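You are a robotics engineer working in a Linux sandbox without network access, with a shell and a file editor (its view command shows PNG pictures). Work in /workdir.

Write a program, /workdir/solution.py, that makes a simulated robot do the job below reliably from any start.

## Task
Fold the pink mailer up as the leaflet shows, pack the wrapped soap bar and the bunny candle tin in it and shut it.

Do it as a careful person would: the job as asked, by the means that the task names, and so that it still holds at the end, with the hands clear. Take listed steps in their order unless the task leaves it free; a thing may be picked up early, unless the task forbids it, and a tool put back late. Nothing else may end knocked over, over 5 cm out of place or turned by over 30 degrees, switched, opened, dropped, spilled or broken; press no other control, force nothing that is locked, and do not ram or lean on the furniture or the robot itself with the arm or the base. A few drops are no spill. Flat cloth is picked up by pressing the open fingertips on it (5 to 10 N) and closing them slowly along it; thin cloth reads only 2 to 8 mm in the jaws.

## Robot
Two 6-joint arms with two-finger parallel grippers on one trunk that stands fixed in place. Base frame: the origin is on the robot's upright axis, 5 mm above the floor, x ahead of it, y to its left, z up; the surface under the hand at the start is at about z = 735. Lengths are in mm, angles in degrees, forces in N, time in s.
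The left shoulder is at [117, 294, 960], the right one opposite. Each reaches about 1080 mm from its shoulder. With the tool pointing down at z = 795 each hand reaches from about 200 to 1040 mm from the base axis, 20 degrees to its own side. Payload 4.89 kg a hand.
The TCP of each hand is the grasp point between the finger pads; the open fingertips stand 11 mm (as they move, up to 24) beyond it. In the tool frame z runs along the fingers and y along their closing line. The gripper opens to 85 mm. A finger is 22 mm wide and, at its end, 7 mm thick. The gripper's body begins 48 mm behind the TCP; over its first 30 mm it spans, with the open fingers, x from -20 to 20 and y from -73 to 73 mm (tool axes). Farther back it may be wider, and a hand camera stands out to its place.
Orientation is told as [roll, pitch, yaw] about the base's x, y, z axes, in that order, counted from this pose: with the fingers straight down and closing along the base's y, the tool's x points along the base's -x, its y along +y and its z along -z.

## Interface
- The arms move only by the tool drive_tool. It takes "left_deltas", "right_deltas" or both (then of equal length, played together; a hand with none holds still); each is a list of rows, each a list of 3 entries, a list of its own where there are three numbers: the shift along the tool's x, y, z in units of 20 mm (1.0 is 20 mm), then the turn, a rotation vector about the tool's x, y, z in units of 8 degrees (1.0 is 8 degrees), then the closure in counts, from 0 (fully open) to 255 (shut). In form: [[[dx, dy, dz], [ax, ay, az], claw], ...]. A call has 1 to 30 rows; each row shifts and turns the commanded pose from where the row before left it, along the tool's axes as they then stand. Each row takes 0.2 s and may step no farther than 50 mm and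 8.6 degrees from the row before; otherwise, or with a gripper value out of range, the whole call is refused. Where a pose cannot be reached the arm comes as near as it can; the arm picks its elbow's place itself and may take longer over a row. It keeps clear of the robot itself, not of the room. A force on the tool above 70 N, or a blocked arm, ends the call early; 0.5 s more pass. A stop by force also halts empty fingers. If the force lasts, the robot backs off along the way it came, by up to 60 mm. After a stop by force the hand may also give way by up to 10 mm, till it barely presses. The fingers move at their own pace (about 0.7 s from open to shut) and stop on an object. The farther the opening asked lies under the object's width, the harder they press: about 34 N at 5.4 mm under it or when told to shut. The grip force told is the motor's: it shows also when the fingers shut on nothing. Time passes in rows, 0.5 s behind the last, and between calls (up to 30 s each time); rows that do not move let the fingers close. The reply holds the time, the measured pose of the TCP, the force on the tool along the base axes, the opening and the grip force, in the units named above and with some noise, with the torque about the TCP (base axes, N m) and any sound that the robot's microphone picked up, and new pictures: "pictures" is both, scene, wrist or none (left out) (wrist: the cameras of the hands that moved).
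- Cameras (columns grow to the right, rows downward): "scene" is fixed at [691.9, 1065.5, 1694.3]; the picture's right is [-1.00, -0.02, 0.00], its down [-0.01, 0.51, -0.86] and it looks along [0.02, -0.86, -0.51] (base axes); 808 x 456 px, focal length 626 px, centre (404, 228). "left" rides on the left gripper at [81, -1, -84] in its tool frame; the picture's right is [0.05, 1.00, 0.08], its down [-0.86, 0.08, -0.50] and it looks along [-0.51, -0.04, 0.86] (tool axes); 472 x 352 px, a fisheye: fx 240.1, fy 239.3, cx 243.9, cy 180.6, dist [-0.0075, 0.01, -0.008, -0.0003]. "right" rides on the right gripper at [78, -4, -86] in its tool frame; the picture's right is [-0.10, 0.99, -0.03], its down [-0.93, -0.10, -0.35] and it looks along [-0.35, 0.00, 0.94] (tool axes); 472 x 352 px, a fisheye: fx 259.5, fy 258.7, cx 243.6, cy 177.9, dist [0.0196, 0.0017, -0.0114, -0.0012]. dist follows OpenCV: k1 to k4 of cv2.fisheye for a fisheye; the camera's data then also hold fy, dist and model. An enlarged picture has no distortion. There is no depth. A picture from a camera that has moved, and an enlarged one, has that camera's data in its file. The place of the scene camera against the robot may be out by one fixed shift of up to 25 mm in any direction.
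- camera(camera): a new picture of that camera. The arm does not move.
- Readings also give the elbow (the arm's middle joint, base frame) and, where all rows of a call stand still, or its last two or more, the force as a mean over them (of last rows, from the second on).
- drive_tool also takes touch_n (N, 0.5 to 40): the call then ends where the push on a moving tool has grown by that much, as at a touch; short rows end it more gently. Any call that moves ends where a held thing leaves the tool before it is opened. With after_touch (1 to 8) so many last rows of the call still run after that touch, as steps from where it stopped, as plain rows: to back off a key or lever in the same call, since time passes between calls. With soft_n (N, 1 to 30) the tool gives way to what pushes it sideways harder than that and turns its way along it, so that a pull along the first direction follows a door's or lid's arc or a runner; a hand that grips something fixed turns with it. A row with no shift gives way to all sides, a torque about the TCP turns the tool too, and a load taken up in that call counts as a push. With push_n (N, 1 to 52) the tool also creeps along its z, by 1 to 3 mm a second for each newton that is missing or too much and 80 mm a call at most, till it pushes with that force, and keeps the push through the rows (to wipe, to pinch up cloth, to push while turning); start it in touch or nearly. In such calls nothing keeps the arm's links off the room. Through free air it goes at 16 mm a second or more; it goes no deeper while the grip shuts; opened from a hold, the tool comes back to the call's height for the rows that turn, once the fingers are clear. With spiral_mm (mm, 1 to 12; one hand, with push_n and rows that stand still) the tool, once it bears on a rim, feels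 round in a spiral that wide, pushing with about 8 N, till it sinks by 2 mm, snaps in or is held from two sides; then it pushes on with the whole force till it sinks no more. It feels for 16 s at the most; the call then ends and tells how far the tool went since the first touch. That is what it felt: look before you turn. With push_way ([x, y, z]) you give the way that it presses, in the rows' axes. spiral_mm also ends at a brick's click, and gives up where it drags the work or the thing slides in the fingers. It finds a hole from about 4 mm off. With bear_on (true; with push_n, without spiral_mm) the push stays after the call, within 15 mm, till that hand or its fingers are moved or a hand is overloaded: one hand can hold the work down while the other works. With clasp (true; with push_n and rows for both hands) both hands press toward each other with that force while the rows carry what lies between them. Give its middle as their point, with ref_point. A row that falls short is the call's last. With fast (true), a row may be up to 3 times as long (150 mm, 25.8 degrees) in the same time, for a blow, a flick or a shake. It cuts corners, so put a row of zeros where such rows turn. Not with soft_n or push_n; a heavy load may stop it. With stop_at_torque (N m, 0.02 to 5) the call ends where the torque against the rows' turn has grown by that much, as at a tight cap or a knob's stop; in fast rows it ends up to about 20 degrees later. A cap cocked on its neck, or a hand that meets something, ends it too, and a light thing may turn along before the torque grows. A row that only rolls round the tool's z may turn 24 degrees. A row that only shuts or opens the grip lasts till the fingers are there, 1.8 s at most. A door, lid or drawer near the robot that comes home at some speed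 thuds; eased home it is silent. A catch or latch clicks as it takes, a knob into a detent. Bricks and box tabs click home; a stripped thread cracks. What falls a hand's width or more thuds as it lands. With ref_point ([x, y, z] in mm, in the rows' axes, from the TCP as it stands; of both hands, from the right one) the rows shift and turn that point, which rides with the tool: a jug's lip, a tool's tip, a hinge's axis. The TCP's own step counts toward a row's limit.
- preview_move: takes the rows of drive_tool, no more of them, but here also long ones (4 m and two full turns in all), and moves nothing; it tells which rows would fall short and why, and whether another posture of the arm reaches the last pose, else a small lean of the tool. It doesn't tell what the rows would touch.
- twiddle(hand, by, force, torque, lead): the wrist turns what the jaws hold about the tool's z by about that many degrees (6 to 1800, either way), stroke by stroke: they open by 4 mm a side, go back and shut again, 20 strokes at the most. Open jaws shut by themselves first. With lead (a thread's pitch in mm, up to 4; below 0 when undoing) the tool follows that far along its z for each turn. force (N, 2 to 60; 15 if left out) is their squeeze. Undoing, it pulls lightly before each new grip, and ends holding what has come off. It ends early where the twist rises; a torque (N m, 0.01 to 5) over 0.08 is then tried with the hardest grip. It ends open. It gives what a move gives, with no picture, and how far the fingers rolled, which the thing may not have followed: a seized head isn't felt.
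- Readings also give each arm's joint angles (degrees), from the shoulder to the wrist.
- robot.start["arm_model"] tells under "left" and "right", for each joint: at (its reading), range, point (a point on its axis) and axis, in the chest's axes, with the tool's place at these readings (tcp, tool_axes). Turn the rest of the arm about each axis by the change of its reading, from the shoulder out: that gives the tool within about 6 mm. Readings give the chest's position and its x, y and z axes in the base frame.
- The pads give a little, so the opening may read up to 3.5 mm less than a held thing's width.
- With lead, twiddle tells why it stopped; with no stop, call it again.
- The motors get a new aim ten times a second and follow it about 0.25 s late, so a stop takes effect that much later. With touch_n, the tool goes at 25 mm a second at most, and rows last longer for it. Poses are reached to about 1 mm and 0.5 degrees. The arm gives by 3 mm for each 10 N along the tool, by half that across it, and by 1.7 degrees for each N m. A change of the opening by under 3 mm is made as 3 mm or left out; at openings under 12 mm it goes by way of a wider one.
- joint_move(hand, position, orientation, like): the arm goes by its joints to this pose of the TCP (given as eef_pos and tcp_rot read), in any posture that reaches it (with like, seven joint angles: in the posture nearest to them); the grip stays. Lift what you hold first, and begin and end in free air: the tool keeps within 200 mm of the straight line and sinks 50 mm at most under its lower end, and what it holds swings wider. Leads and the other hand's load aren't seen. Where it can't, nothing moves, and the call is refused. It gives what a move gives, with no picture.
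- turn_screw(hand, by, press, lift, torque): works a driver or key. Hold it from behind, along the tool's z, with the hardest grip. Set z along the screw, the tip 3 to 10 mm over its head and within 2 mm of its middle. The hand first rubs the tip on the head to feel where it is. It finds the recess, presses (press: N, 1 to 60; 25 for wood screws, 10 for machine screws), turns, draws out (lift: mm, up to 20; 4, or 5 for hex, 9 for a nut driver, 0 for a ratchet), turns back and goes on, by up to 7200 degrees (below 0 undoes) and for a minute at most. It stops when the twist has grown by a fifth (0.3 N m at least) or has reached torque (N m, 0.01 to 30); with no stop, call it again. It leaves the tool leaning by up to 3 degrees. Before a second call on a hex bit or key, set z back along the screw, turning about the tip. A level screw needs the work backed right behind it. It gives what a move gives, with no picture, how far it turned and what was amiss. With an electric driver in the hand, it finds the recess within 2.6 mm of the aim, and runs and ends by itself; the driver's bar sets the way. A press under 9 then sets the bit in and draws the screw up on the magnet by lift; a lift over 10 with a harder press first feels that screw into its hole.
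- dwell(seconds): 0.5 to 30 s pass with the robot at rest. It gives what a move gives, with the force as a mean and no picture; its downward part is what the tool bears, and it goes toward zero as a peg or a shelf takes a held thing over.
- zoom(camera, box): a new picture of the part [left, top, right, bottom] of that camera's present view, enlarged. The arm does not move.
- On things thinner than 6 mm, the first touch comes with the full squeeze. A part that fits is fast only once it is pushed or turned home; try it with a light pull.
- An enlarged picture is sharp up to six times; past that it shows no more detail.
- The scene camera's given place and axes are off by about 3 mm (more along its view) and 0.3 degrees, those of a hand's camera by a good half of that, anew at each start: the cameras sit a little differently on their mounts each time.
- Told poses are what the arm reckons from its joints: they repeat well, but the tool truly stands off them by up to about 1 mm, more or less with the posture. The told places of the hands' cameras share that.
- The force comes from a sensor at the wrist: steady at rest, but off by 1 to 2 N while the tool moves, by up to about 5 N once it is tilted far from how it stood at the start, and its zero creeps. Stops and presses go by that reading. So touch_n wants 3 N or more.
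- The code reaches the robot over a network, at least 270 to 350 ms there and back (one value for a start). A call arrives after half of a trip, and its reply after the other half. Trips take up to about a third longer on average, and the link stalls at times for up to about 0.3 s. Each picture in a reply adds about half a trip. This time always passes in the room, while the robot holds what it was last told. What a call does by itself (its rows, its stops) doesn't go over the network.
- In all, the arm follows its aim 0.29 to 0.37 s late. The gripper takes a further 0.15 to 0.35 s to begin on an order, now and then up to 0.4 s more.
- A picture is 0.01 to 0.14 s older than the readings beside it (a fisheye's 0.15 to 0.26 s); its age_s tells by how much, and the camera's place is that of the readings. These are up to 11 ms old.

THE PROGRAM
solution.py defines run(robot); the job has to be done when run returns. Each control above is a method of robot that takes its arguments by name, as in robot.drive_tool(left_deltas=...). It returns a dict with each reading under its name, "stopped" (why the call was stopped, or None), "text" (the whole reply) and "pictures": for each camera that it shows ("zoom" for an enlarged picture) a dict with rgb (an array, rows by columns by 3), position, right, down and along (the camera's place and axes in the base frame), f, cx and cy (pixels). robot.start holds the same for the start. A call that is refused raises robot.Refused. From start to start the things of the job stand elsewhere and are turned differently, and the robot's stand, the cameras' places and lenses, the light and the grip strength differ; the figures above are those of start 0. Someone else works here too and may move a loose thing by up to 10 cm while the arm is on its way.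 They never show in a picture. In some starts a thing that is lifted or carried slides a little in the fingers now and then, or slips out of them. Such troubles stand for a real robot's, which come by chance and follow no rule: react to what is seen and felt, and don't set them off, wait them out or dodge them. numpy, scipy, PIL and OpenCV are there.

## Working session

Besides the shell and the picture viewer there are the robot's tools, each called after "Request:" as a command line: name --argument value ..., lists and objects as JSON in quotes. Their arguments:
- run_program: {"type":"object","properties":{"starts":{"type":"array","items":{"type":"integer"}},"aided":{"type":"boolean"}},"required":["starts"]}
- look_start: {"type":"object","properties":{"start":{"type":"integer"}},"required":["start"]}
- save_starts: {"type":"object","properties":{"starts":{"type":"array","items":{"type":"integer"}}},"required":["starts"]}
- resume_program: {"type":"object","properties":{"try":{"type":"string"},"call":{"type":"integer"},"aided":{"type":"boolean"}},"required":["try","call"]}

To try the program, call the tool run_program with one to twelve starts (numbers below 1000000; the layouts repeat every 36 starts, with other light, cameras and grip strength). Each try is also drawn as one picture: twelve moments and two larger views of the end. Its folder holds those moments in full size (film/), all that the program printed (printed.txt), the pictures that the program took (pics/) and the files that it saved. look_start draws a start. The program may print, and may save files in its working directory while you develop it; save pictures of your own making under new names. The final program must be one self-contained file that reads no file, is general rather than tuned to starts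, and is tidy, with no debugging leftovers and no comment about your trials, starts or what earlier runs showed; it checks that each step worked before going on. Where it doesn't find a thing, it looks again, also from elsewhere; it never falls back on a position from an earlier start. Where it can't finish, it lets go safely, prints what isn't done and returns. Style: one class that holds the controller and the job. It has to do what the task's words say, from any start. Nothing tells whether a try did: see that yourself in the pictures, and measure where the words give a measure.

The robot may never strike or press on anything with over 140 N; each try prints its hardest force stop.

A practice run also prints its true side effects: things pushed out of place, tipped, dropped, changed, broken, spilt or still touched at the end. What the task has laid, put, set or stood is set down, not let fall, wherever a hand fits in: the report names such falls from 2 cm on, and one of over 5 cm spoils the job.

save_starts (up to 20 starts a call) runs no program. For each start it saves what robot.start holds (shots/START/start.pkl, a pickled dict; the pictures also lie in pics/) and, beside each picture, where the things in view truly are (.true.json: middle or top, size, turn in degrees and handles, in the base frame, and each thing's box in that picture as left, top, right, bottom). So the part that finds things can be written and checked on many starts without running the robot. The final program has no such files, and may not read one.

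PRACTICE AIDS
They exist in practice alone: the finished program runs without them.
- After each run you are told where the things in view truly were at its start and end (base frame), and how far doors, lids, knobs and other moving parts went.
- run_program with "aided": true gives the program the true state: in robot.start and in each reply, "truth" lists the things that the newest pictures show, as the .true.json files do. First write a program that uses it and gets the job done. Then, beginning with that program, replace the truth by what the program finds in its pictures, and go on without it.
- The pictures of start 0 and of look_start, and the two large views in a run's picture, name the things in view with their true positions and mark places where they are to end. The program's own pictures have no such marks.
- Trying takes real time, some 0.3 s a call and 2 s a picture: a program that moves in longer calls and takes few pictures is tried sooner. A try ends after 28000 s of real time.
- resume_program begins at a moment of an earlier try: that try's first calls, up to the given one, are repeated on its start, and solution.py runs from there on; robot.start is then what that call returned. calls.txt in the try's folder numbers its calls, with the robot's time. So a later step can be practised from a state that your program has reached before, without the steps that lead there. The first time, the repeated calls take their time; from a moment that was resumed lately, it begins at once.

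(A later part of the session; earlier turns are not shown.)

View /workdir/v/ov0.png

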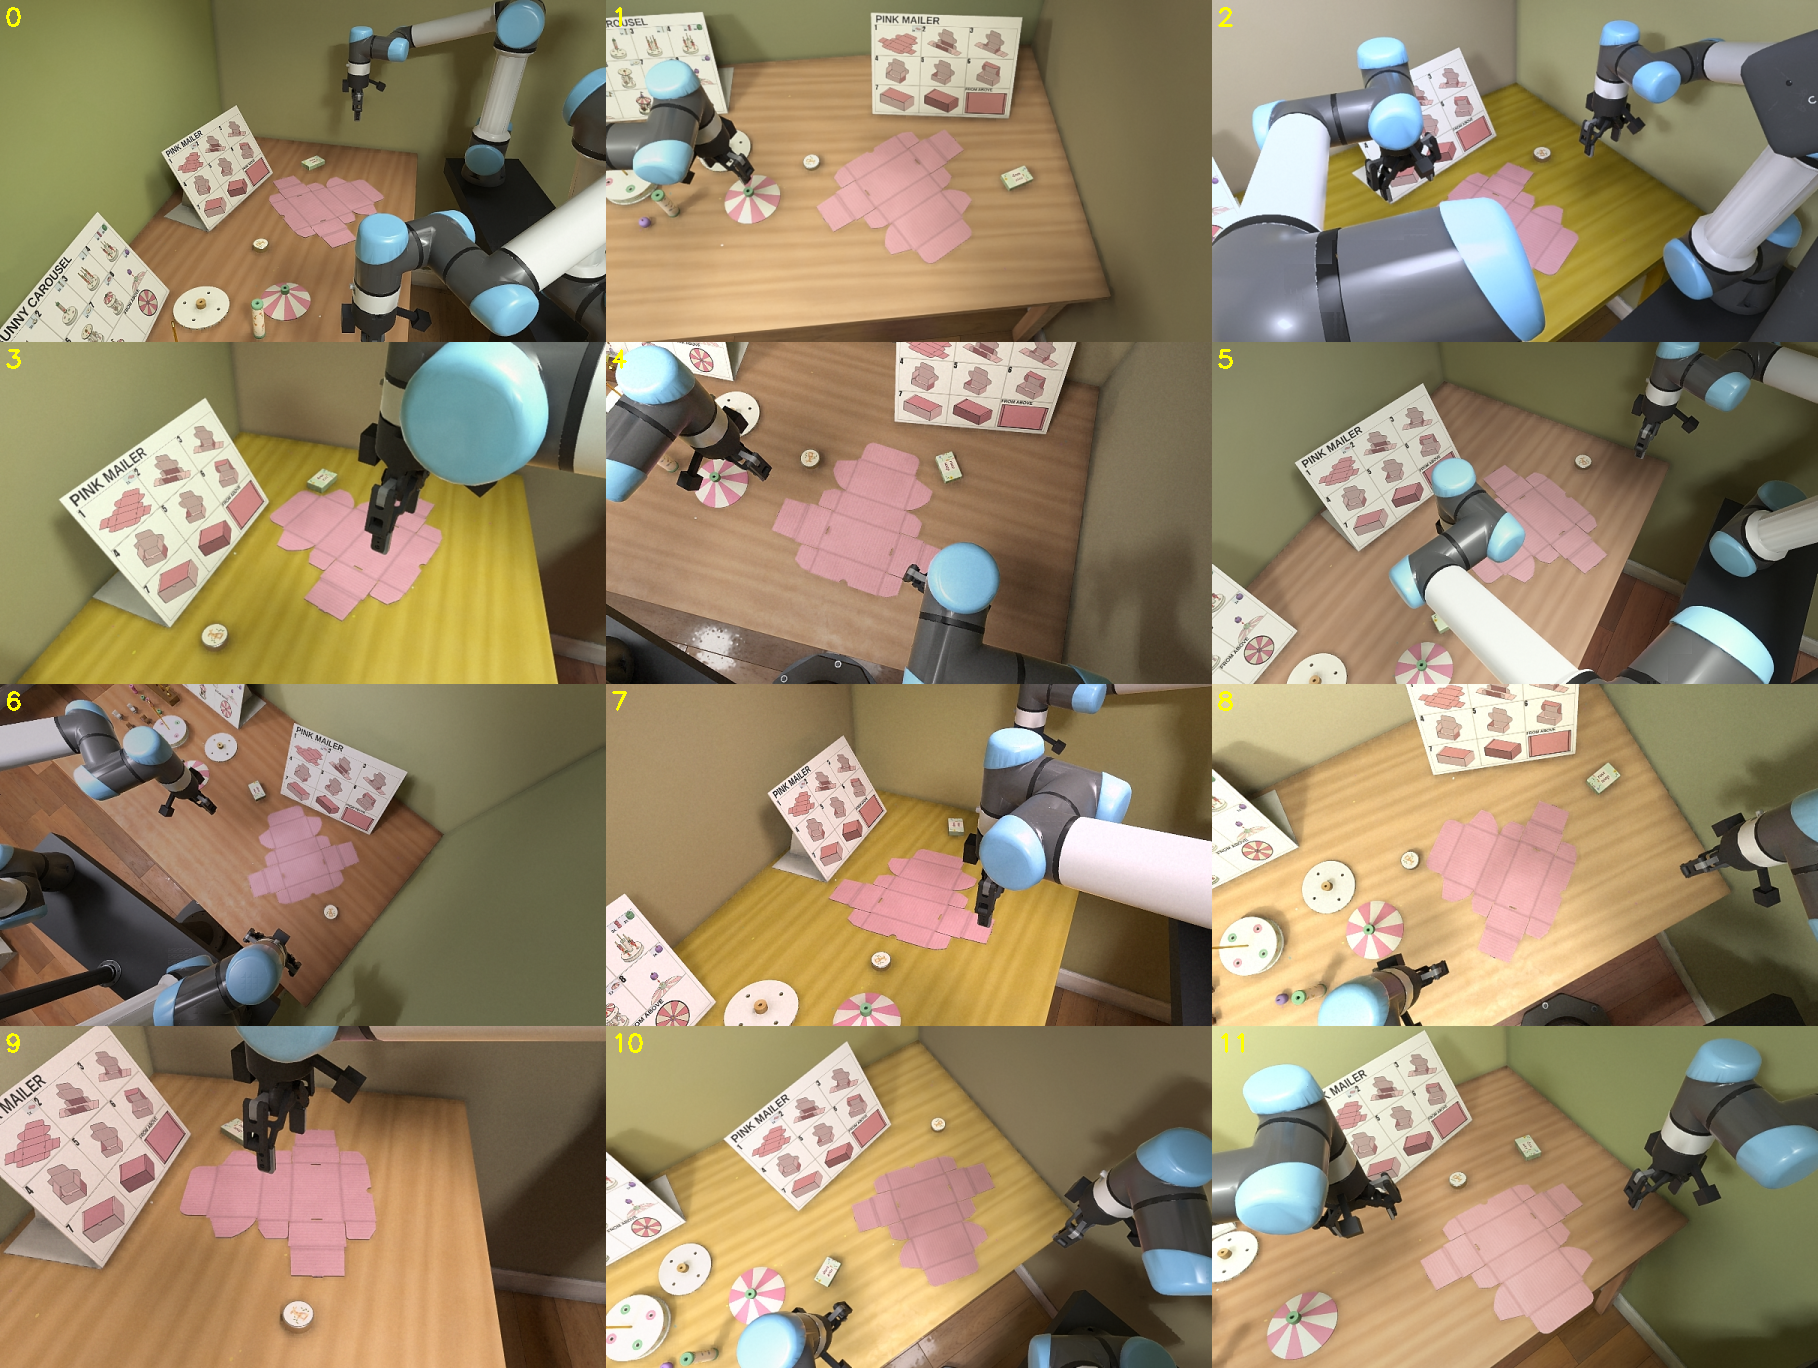

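View /workdir/v/ov1.png

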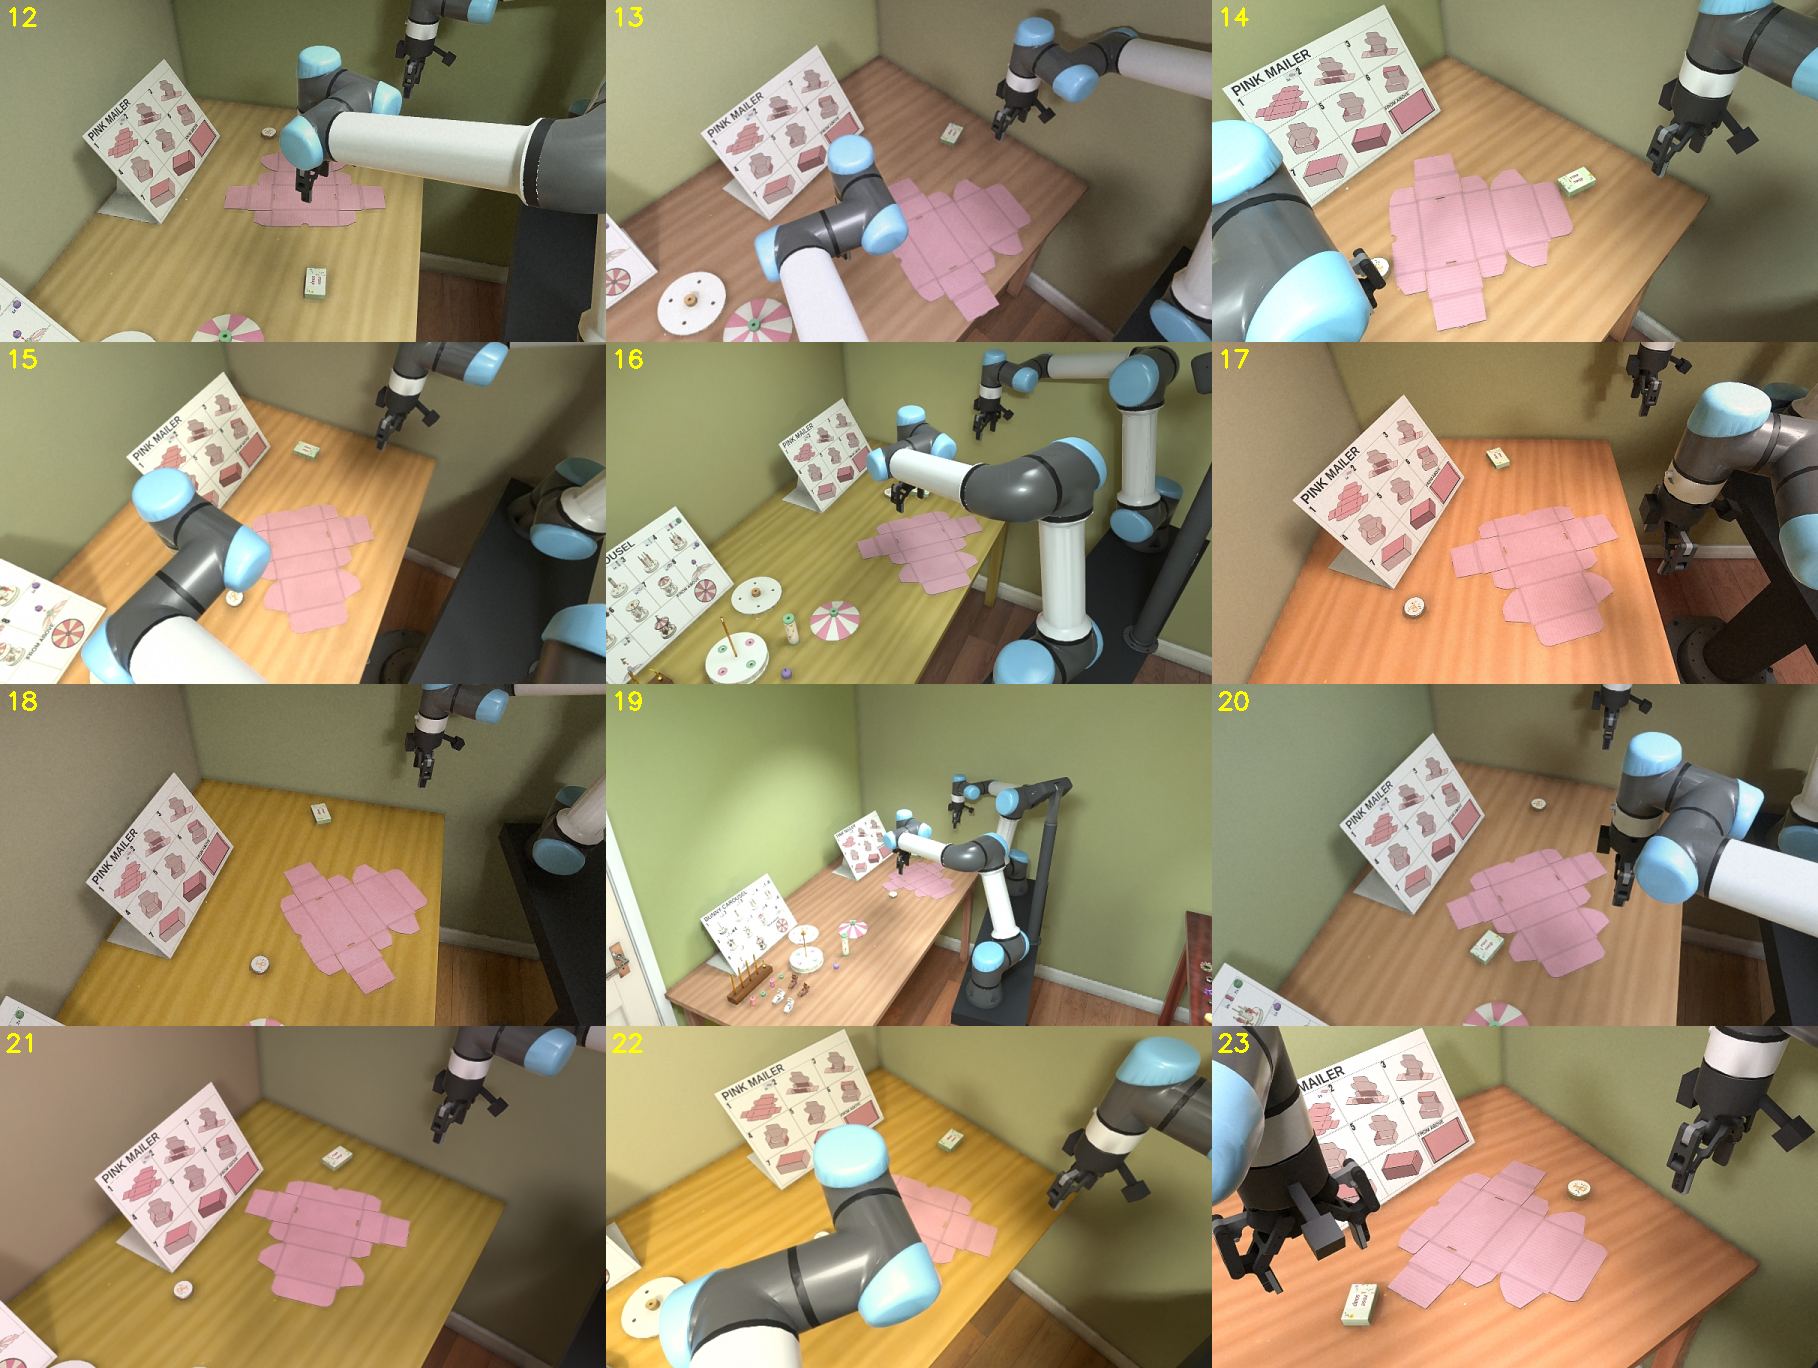

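View /workdir/v/ov2.png

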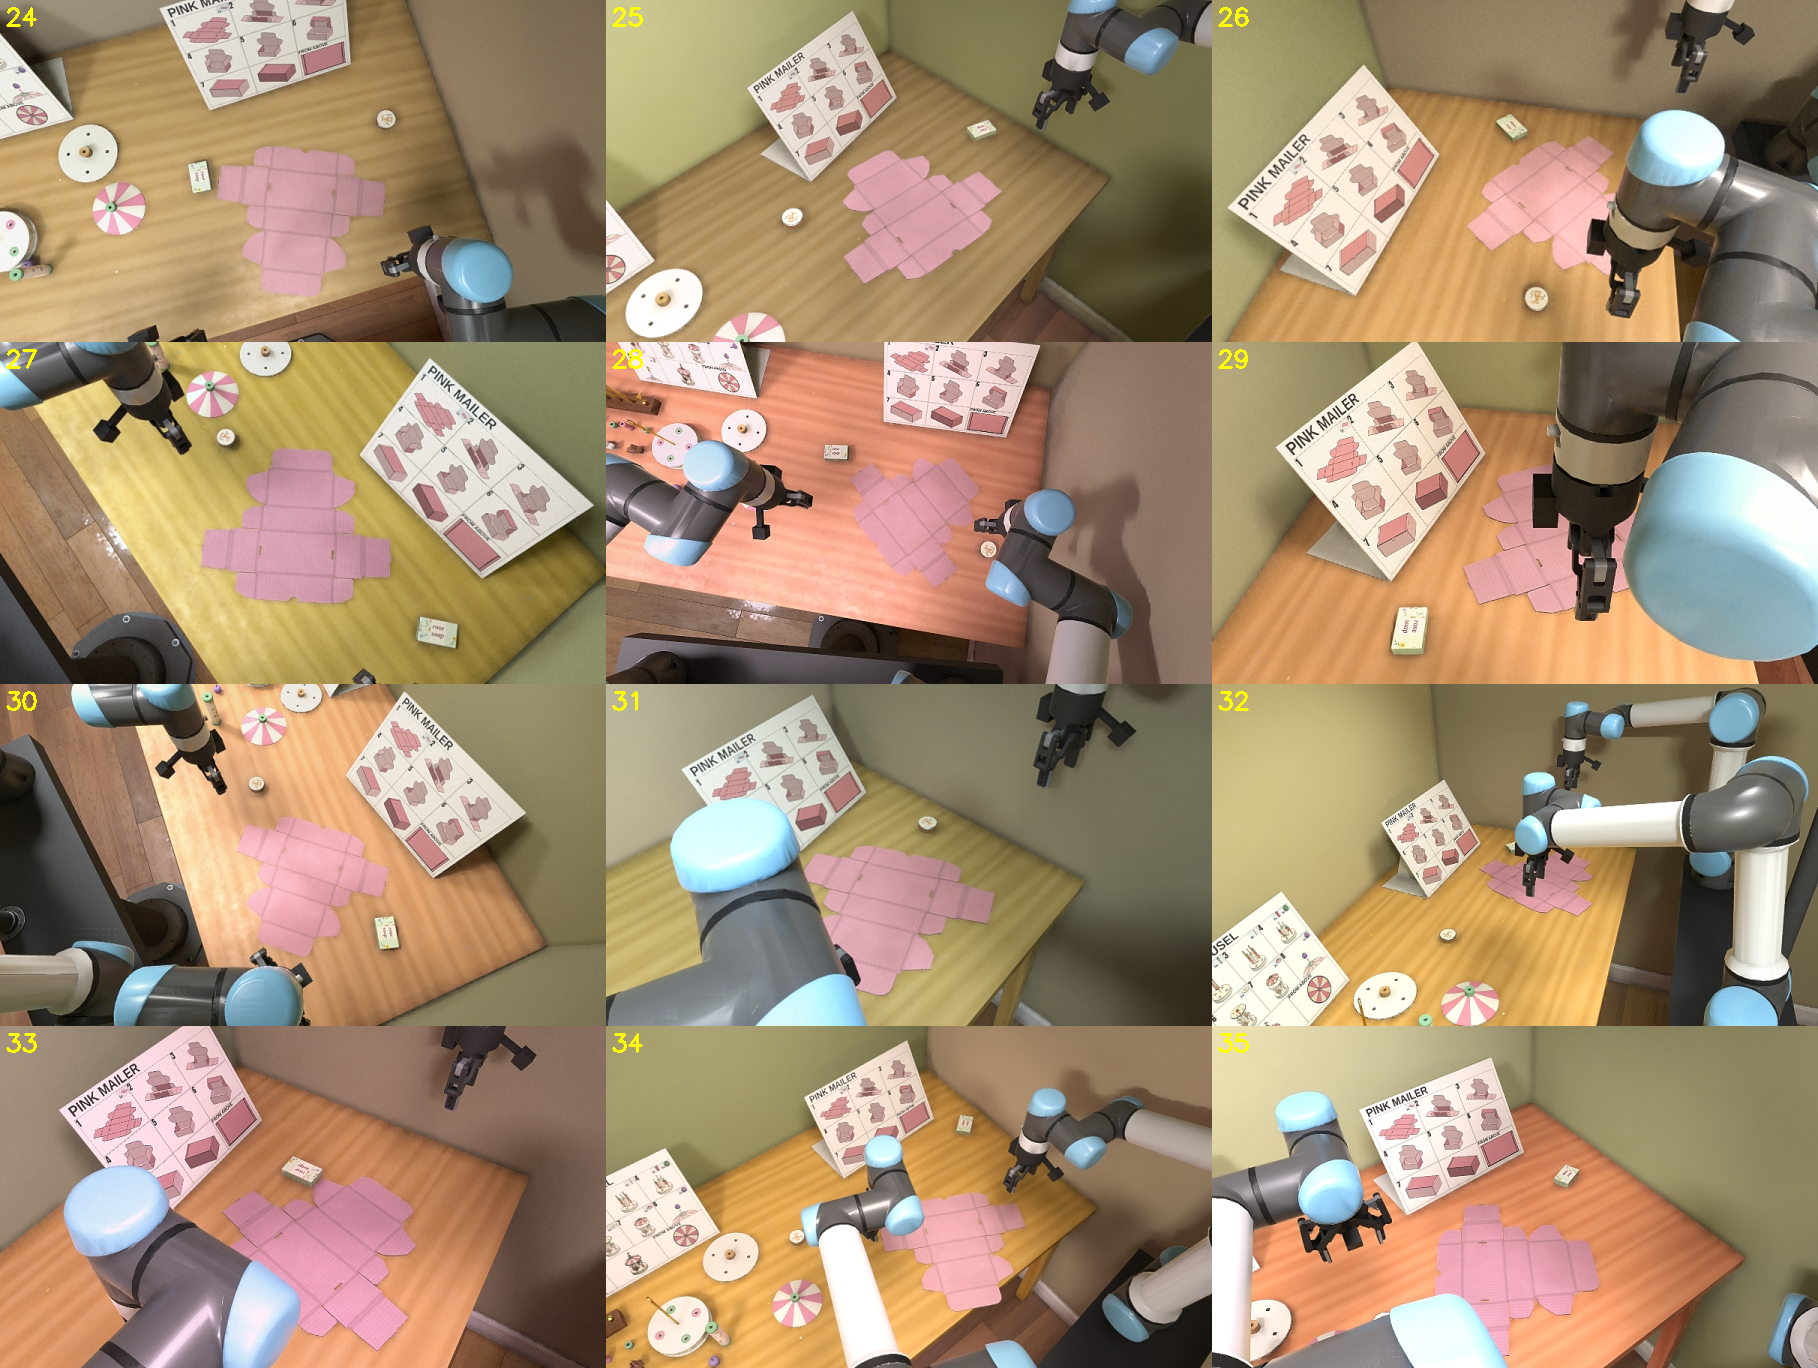

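```bash
cd /workdir; cat > solution.py <<'E'
import numpy as np, cv2, pickle
def run(robot):
    print(robot.start.get('truth'))
    boxes=[[345,10,565,165],[352,30,422,78],[415,30,490,78],[485,30,560,78],[352,72,422,118],[415,72,490,118],[485,72,560,118],[352,112,422,158],[415,112,490,158],[485,112,560,158],[270,165,500,360]]
    for i,b in enumerate(boxes):
        r=robot.zoom(camera='scene',box=b)
        p=r['pictures']['zoom']
        print(p['rgb'].shape,{k:v for k,v in p.items() if k!='rgb'})
        cv2.imwrite(f'z{i}.png',p['rgb'][:,:,::-1])
    print(r['text'])
E
python3 - <<'E'
import json
for i in (1,8,27):
  T={}
  for c in ['scene','left','right']:
    for t in json.load(open(f'/workdir/shots/{i}/pics/000_{c}.true.json'))['things']:
        T[t['name']]=t
  for n,t in sorted(T.items()): 
    t.pop('box',None); print(t)
  print()
E
```

```text
{'name': 'bunny candle tin', 'centre': [762.0, 530.0, 750.0], 'size': [48.0, 48.0, 17.0], 'yaw': -171.0, 'tilt': 0, 'foot_top_z': [741.0, 758.0]}
{'name': 'carousel ceiling plate', 'centre': [685.0, 783.0, 752.0], 'size': [147.0, 147.0, 22.0], 'yaw': -32.0, 'tilt': 0, 'foot_top_z': [741.0, 763.0]}
{'name': 'flowered carousel column', 'centre': [460.0, 779.0, 792.0], 'size': [31.0, 31.0, 102.0], 'yaw': -110.0, 'tilt': 0, 'foot_top_z': [741.0, 844.0]}
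{'name': 'pink mailer', 'centre': [829.0, 301.0, 743.0], 'size': [186.0, 103.0, 3.0], 'yaw': 153.0, 'tilt': 0, 'foot_top_z': [741.0, 744.0]}
{'name': 'pink mailer inside', 'top': [827.0, 297.0, 744.0], 'size': [142.0, 76.0], 'yaw': 153.0}
{'name': 'pink mailer right back ear', 'centre': [692.0, 279.0, 743.0], 'handles': [[678.0, 290.0, 743.0]], 'moves': 'turns', 'axis': [0.45, 0.89, 0.0], 'pivot': [711.0, 267.0, 743.0], 'now': 0.0, 'shut_open': [90.0, 0.0]}
{'name': 'pink mailer right front ear', 'centre': [766.0, 425.0, 743.0], 'handles': [[749.0, 429.0, 743.0]], 'moves': 'turns', 'axis': [0.45, 0.89, 0.0], 'pivot': [787.0, 416.0, 743.0], 'now': -0.0, 'shut_open': [90.0, 0.0]}
{'name': 'pink mailer right inner wall', 'centre': [656.0, 389.0, 743.0], 'handles': [[635.0, 400.0, 743.0]], 'moves': 'turns', 'axis': [0.45, 0.89, 0.0], 'pivot': [684.0, 375.0, 743.0], 'now': -0.0, 'shut_open': [90.0, 0.0]}
{'name': 'pink mailer right outer wall', 'centre': [718.0, 358.0, 743.0], 'moves': 'turns', 'axis': [0.45, 0.89, 0.0], 'pivot': [746.0, 343.0, 743.0], 'now': -0.0, 'shut_open': [90.0, 0.0]}
{'name': 'pink mailer right wall top', 'centre': [686.0, 373.0, 743.0], 'moves': 'turns', 'axis': [0.45, 0.89, 0.0], 'pivot': [690.0, 372.0, 743.0], 'now': -0.0, 'shut_open': [90.0, 0.0]}
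{'name': 'striped carousel roof', 'centre': [591.0, 614.0, 765.0], 'size': [152.0, 152.0, 48.0], 'yaw': -115.0, 'tilt': 0, 'foot_top_z': [741.0, 789.0]}
{'name': 'wrapped soap bar', 'centre': [982.0, -15.0, 751.0], 'size': [78.0, 49.0, 20.0], 'yaw': 142.0, 'tilt': 0, 'foot_top_z': [741.0, 761.0]}

{'name': 'bunny candle tin', 'centre': [856.0, 205.0, 753.0], 'size': [51.0, 51.0, 18.0], 'yaw': 110.0, 'tilt': 0, 'foot_top_z': [744.0, 761.0]}
{'name': 'flowered carousel column', 'centre': [625.0, 536.0, 795.0], 'size': [32.0, 32.0, 102.0], 'yaw': -35.0, 'tilt': 0, 'foot_top_z': [744.0, 846.0]}
{'name': 'pink mailer', 'centre': [691.0, -68.0, 745.0], 'size': [186.0, 103.0, 3.0], 'yaw': -45.0, 'tilt': 0, 'foot_top_z': [744.0, 747.0]}
{'name': 'pink mailer back wall', 'centre': [749.0, -9.0, 745.0], 'moves': 'turns', 'axis': [0.71, -0.71, 0.0], 'pivot': [727.0, -32.0, 745.0], 'now': -0.0, 'shut_open': [90.0, 0.0]}
{'name': 'pink mailer inside', 'top': [694.0, -65.0, 747.0], 'size': [142.0, 76.0], 'yaw': -45.0}
{'name': 'pink mailer left back ear', 'centre': [669.0, 69.0, 745.0], 'handles': [[654.0, 78.0, 745.0]], 'moves': 'turns', 'axis': [0.71, 0.71, 0.0], 'pivot': [686.0, 55.0, 745.0], 'now': 0.0, 'shut_open': [90.0, 0.0]}
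{'name': 'pink mailer left front ear', 'centre': [553.0, -47.0, 745.0], 'handles': [[544.0, -32.0, 745.0]], 'moves': 'turns', 'axis': [0.71, 0.71, 0.0], 'pivot': [568.0, -64.0, 745.0], 'now': -0.0, 'shut_open': [90.0, 0.0]}
{'name': 'pink mailer left inner wall', 'centre': [554.0, 69.0, 745.0], 'handles': [[537.0, 85.0, 745.0]], 'moves': 'turns', 'axis': [0.71, 0.71, 0.0], 'pivot': [575.0, 47.0, 745.0], 'now': -0.0, 'shut_open': [90.0, 0.0]}
{'name': 'pink mailer left lid wing', 'centre': [732.0, 122.0, 745.0], 'handles': [[723.0, 145.0, 745.0]], 'moves': 'turns', 'axis': [0.71, 0.71, 0.0], 'pivot': [748.0, 105.0, 745.0], 'now': 0.0, 'shut_open': [90.0, 0.0]}
{'name': 'pink mailer left outer wall', 'centre': [602.0, 20.0, 745.0], 'moves': 'turns', 'axis': [0.71, 0.71, 0.0], 'pivot': [625.0, -2.0, 745.0], 'now': -0.0, 'shut_open': [90.0, 0.0]}
{'name': 'pink mailer left wall top', 'centre': [578.0, 45.0, 745.0], 'moves': 'turns', 'axis': [0.71, 0.71, 0.0], 'pivot': [580.0, 42.0, 745.0], 'now': -0.0, 'shut_open': [90.0, 0.0]}
{'name': 'pink mailer lid', 'centre': [807.0, 48.0, 745.0], 'moves': 'turns', 'axis': [0.71, -0.71, 0.0], 'pivot': [772.0, 13.0, 745.0], 'now': -0.0, 'shut_open': [90.0, 0.0]}
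{'name': 'pink mailer right front ear', 'centre': [713.0, -205.0, 745.0], 'handles': [[727.0, -215.0, 745.0]], 'moves': 'turns', 'axis': [-0.71, -0.71, 0.0], 'pivot': [695.0, -191.0, 745.0], 'now': -0.0, 'shut_open': [90.0, 0.0]}
{'name': 'pink mailer tuck flap', 'centre': [862.0, 103.0, 745.0], 'handles': [[876.0, 117.0, 745.0]], 'moves': 'turns', 'axis': [0.71, -0.71, 0.0], 'pivot': [842.0, 83.0, 745.0], 'now': -0.0, 'shut_open': [90.0, 0.0]}
{'name': 'striped carousel roof', 'centre': [718.0, 357.0, 768.0], 'size': [154.0, 154.0, 49.0], 'yaw': -40.0, 'tilt': 0, 'foot_top_z': [744.0, 793.0]}
{'name': 'wrapped soap bar', 'centre': [870.0, -388.0, 754.0], 'size': [86.0, 54.0, 21.0], 'yaw': -72.0, 'tilt': 0, 'foot_top_z': [744.0, 764.0]}

{'name': 'bunny candle tin', 'centre': [757.0, 185.0, 747.0], 'size': [48.0, 48.0, 19.0], 'yaw': -170.0, 'tilt': 0, 'foot_top_z': [737.0, 756.0]}
{'name': 'pink mailer', 'centre': [702.0, -160.0, 739.0], 'size': [186.0, 103.0, 3.0], 'yaw': -44.0, 'tilt': 0, 'foot_top_z': [737.0, 740.0]}
{'name': 'pink mailer back wall', 'centre': [760.0, -100.0, 739.0], 'moves': 'turns', 'axis': [0.72, -0.69, 0.0], 'pivot': [738.0, -123.0, 739.0], 'now': -0.0, 'shut_open': [90.0, 0.0]}
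{'name': 'pink mailer front wall', 'centre': [645.0, -220.0, 739.0], 'moves': 'turns', 'axis': [-0.72, 0.69, 0.0], 'pivot': [666.0, -197.0, 739.0], 'now': 0.0, 'shut_open': [90.0, 0.0]}
{'name': 'pink mailer inside', 'top': [705.0, -157.0, 740.0], 'size': [142.0, 76.0], 'yaw': -44.0}
{'name': 'pink mailer left back ear', 'centre': [677.0, -23.0, 739.0], 'handles': [[663.0, -14.0, 739.0]], 'moves': 'turns', 'axis': [0.69, 0.72, 0.0], 'pivot': [695.0, -37.0, 739.0], 'now': 0.0, 'shut_open': [90.0, 0.0]}
{'name': 'pink mailer left inner wall', 'centre': [562.0, -26.0, 739.0], 'handles': [[545.0, -9.0, 739.0]], 'moves': 'turns', 'axis': [0.69, 0.72, 0.0], 'pivot': [584.0, -47.0, 739.0], 'now': -0.0, 'shut_open': [90.0, 0.0]}
{'name': 'pink mailer left lid wing', 'centre': [740.0, 31.0, 739.0], 'handles': [[730.0, 54.0, 739.0]], 'moves': 'turns', 'axis': [0.69, 0.72, 0.0], 'pivot': [756.0, 14.0, 739.0], 'now': 0.0, 'shut_open': [90.0, 0.0]}
{'name': 'pink mailer left outer wall', 'centre': [612.0, -73.0, 739.0], 'moves': 'turns', 'axis': [0.69, 0.72, 0.0], 'pivot': [635.0, -95.0, 739.0], 'now': -0.0, 'shut_open': [90.0, 0.0]}
{'name': 'pink mailer left wall top', 'centre': [587.0, -49.0, 739.0], 'moves': 'turns', 'axis': [0.69, 0.72, 0.0], 'pivot': [589.0, -52.0, 739.0], 'now': -0.0, 'shut_open': [90.0, 0.0]}
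{'name': 'pink mailer lid', 'centre': [816.0, -41.0, 739.0], 'moves': 'turns', 'axis': [0.72, -0.69, 0.0], 'pivot': [781.0, -77.0, 739.0], 'now': -0.0, 'shut_open': [90.0, 0.0]}
{'name': 'pink mailer right front ear', 'centre': [727.0, -297.0, 739.0], 'handles': [[742.0, -306.0, 739.0]], 'moves': 'turns', 'axis': [-0.69, -0.72, 0.0], 'pivot': [709.0, -282.0, 739.0], 'now': -0.0, 'shut_open': [90.0, 0.0]}
{'name': 'pink mailer right inner wall', 'centre': [842.0, -294.0, 739.0], 'handles': [[859.0, -310.0, 739.0]], 'moves': 'turns', 'axis': [-0.69, -0.72, 0.0], 'pivot': [820.0, -273.0, 739.0], 'now': -0.0, 'shut_open': [90.0, 0.0]}
{'name': 'pink mailer right outer wall', 'centre': [792.0, -246.0, 739.0], 'moves': 'turns', 'axis': [-0.69, -0.72, 0.0], 'pivot': [769.0, -224.0, 739.0], 'now': -0.0, 'shut_open': [90.0, 0.0]}
{'name': 'pink mailer right wall top', 'centre': [817.0, -271.0, 739.0], 'moves': 'turns', 'axis': [-0.69, -0.72, 0.0], 'pivot': [815.0, -268.0, 739.0], 'now': -0.0, 'shut_open': [90.0, 0.0]}
{'name': 'wrapped soap bar', 'centre': [824.0, -506.0, 747.0], 'size': [86.0, 54.0, 20.0], 'yaw': -52.0, 'tilt': 0, 'foot_top_z': [737.0, 757.0]}
```

Request:
run_program --starts '[1]' --aided true

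```text
start 1: the program ran to its end; ended at 6 s after 11 calls; force stops 0; side effects: none; picture: runs/003_start1/film.png
truly, at the start (base frame, mm): pink mailer middle [829.0, 301.0, 743.0], turned 153.0 degrees; wrapped soap bar middle [982.0, -15.0, 751.0], turned 142.0 degrees; pink mailer inside top [827.0, 297.0, 744.0], turned 153.0 degrees; bunny candle tin middle [762.0, 530.0, 750.0], turned -171.0 degrees; striped carousel roof middle [591.0, 614.0, 765.0], turned -115.0 degrees; pink mailer right inner wall middle [656.0, 389.0, 743.0], turned to -0.0 degrees (shut 90.0, open 0.0); flowered carousel column middle [460.0, 779.0, 792.0], turned -110.0 degrees; pink mailer right wall top middle [686.0, 373.0, 743.0], turned to -0.0 degrees (shut 90.0, open 0.0); pink mailer right outer wall middle [718.0, 358.0, 743.0], turned to -0.0 degrees (shut 90.0, open 0.0); pink mailer right front ear middle [766.0, 425.0, 743.0], turned to -0.0 degrees (shut 90.0, open 0.0); carousel ceiling plate middle [685.0, 783.0, 752.0], turned -32.0 degrees; pink mailer right back ear middle [692.0, 279.0, 743.0], turned to 0.0 degrees (shut 90.0, open 0.0)
truly, at the end (base frame, mm): pink mailer middle [829.0, 301.0, 743.0], turned 153.0 degrees; wrapped soap bar middle [982.0, -15.0, 751.0], turned 142.0 degrees; pink mailer inside top [827.0, 297.0, 744.0], turned 153.0 degrees; bunny candle tin middle [762.0, 530.0, 750.0], turned -171.0 degrees; striped carousel roof middle [591.0, 614.0, 765.0], turned -115.0 degrees; pink mailer right inner wall middle [656.0, 389.0, 743.0], turned to -0.0 degrees (shut 90.0, open 0.0); flowered carousel column middle [460.0, 779.0, 792.0], turned -110.0 degrees; pink mailer right wall top middle [686.0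, 373.0, 743.0], turned to -0.0 degrees (shut 90.0, open 0.0); pink mailer right outer wall middle [718.0, 358.0, 743.0], turned to -0.0 degrees (shut 90.0, open 0.0); pink mailer right front ear middle [766.0, 425.0, 743.0], turned to -0.0 degrees (shut 90.0, open 0.0); carousel ceiling plate middle [685.0, 783.0, 752.0], turned -32.0 degrees; pink mailer right back ear middle [692.0, 279.0, 743.0], turned to 0.0 degrees (shut 90.0, open 0.0)
truly, parts that move: pink mailer right inner wall turns from 90 (shut) to 0 (open) degrees: -0 at the start, -0 to -0 on the way, -0 at the end; pink mailer right wall top turns from 90 (shut) to 0 (open) degrees: -0 at the start, -0 to -0 on the way, -0 at the end; pink mailer right outer wall turns from 90 (shut) to 0 (open) degrees: -0 at the start, -0 to -0 on the way, -0 at the end; pink mailer right front ear turns from 90 (shut) to 0 (open) degrees: -0 at the start, -0 to -0 on the way, -0 at the end; pink mailer right back ear turns from 90 (shut) to 0 (open) degrees: 0 at the start, 0 to 0 on the way, 0 at the end
 , 1901.6]), 'right': array([ 0.4514, -0.8923,  0.    ]), 'down': array([-0.7621, -0.3855, -0.5202]), 'along': array([ 0.4642,  0.2348, -0.854 ]), 'f': 5951.0, 'cx': 565.5, 'cy': 1881.0, 'age_s': 0.016}
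(456, 808, 3) {'position': array([ 252. ,  -51. , 1901.6]), 'right': array([ 0.4514, -0.8923,  0.    ]), 'down': array([-0.7621, -0.3855, -0.5202]), 'along': array([ 0.4642,  0.2348, -0.854 ]), 'f': 5951.0, 'cx': -56.8, 'cy': 1881.0, 'age_s': 0.024}
(456, 808, 3) {'position': array([ 252. ,  -51. , 1901.6]), 'right': array([ 0.4514, -0.8923,  0.    ]), 'down': array([-0.7621, -0.3855, -0.5202]), 'along': array([ 0.4642,  0.2348, -0.854 ]), 'f': 5951.0, 'cx': -721.8, 'cy': 1881.0, 'age_s': 0.023}
(456, 808, 3) {'position': array([ 252. ,  -51. , 1901.6]), 'right': array([ 0.4514, -0.8923,  0.    ]), 'down': array([-0.7621, -0.3855, -0.5202]), 'along': array([ 0.4642,  0.2348, -0.854 ]), 'f': 6209.8, 'cx': 572.5, 'cy': 1546.4, 'age_s': 0.022}
(456, 808, 3) {'position': array([ 252. ,  -51. , 1901.6]), 'right': array([ 0.4514, -0.8923,  0.    ]), 'down': array([-0.7621, -0.3855, -0.5202]), 'along': array([ 0.4642,  0.2348, -0.854 ]), 'f': 6209.8, 'cx': -76.8, 'cy': 1546.4, 'age_s': 0.031}
(456, 808, 3) {'position': array([ 252. ,  -51. , 1901.6]), 'right': array([ 0.4514, -0.8923,  0.    ]), 'down': array([-0.7621, -0.3855, -0.5202]), 'along': array([ 0.4642,  0.2348, -0.854 ]), 'f': 6209.8, 'cx': -770.7, 'cy': 1546.4, 'age_s': 0.03}
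(456, 808, 3) {'position': array([ 252. ,  -51. , 1901.6]), 'right': array([ 0.4514, -0.8923,  0.    ]), 'down': array([-0.7621, -0.3855, -0.5202]), 'along': array([ 0.4642,  0.2348, -0.854 ]), 'f': 6209.8, 'cx': 572.5, 'cy': 1149.9, 'age_s': 0.029}
(456, 808, 3) {'position': array([ 252. ,  -51. , 1901.6]), 'right': array([ 0.4514, -0.8923,  0.    ]), 'down': array([-0.7621, -0.3855, -0.5202]), 'along': array([ 0.4642,  0.2348, -0.854 ]), 'f': 6209.8, 'cx': -76.8, 'cy': 1149.9, 'age_s': 0.031}
(456, 808, 3) {'position': array([ 252. ,  -51. , 1901.6]), 'right': array([ 0.4514, -0.8923,  0.    ]), 'down': array([-0.7621, -0.3855, -0.5202]), 'along': array([ 0.4642,  0.2348, -0.854 ]), 'f': 6209.8, 'cx': -770.7, 'cy': 1149.9, 'age_s': 0.026}
(456, 808, 3) {'position': array([ 252. ,  -51. , 1901.6]), 'right': array([ 0.4514, -0.8923,  0.    ]), 'down': array([-0.7621, -0.3855, -0.5202]), 'along': array([ 0.4642,  0.2348, -0.854 ]), 'f': 1464.9, 'cx': 448.4, 'cy': 147.3, 'age_s': 0.035}
2.34 times; it has an f, cx and cy of its own
```

```bash
cd /workdir; ls -R runs | head -70; cat runs/003_start1/calls.txt; head -c 1500 runs/003_start1/printed.txt; python3 - <<'E'
import cv2,numpy as np
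d='/workdir/runs/003_start1/'
ims=[cv2.imread(d+f'z{i}.png')[:,70:738] for i in range(1,10)]
cv2.imwrite('/workdir/v/leaf.png',np.vstack([np.hstack(ims[r*3:r*3+3]) for r in range(3)]))
E
```

```text
runs:
003_start1

runs/003_start1:
calls.txt
film
film.png
pics
printed.txt
solution.py
z0.png
z1.png
z10.png
z2.png
z3.png
z4.png
z5.png
z6.png
z7.png
z8.png
z9.png

runs/003_start1/film:
00_0s.png
01_0s.png
02_0s.png
03_5s.png
04_5s.png
05_5s.png
06_5s.png
07_5s.png
08_5s.png
09_6s.png
10_6s.png
11_6s.png

runs/003_start1/pics:
000_left.json
000_left.png
000_right.json
000_right.png
000_scene.json
000_scene.png
001_zoom.json
001_zoom.png
002_zoom.json
002_zoom.png
003_zoom.json
003_zoom.png
004_zoom.json
004_zoom.png
005_zoom.json
005_zoom.png
006_zoom.json
006_zoom.png
007_zoom.json
007_zoom.png
008_zoom.json
008_zoom.png
009_zoom.json
009_zoom.png
010_zoom.json
010_zoom.png
011_zoom.json
011_zoom.png
1 0.2 s zoom
2 0.7 s zoom
3 1.2 s zoom
4 1.7 s zoom
5 2.2 s zoom
6 2.7 s zoom
7 3.2 s zoom
8 3.7 s zoom
9 4.3 s zoom
10 4.8 s zoom
11 5.3 s zoom
[{'name': 'pink mailer', 'centre': [829.0, 301.0, 743.0], 'size': [186.0, 103.0, 3.0], 'yaw': 153.0, 'tilt': 0, 'foot_top_z': [741.0, 744.0]}, {'name': 'wrapped soap bar', 'centre': [982.0, -15.0, 751.0], 'size': [78.0, 49.0, 20.0], 'yaw': 142.0, 'tilt': 0, 'foot_top_z': [741.0, 761.0]}, {'name': 'pink mailer inside', 'top': [827.0, 297.0, 744.0], 'size': [142.0, 76.0], 'yaw': 153.0}, {'name': 'bunny candle tin', 'centre': [762.0, 530.0, 750.0], 'size': [48.0, 48.0, 17.0], 'yaw': -171.0, 'tilt': 0, 'foot_top_z': [741.0, 758.0]}, {'name': 'striped carousel roof', 'centre': [591.0, 614.0, 765.0], 'size': [152.0, 152.0, 48.0], 'yaw': -115.0, 'tilt': 0, 'foot_top_z': [741.0, 789.0]}, {'name': 'pink mailer right inner wall', 'centre': [656.0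, 389.0, 743.0], 'handles': [[635.0, 400.0, 743.0]], 'moves': 'turns', 'axis': [0.45, 0.89, 0.0], 'pivot': [684.0, 375.0, 743.0], 'now': -0.0, 'shut_open': [90.0, 0.0]}, {'name': 'flowered carousel column', 'centre': [460.0, 779.0, 792.0], 'size': [31.0, 31.0, 102.0], 'yaw': -110.0, 'tilt': 0, 'foot_top_z': [741.0, 844.0]}, {'name': 'pink mailer right wall top', 'centre': [686.0, 373.0, 743.0], 'moves': 'turns', 'axis': [0.45, 0.89, 0.0], 'pivot': [690.0, 372.0, 743.0], 'now': -0.0, 'shut_open': [90.0, 0.0]}, {'name': 'pink mailer right outer wall', 'centre': [718.0, 358.0, 743.0], 'moves': 'turns', 'axis': [0.45, 0.89, 0.0], 'pivot': [746.0, 343.0, 743.0], 'now': -0.0, 'shut_open': [90.0, 0.0]}, {'name': 'pink mailer right front ear', 'centre'
```

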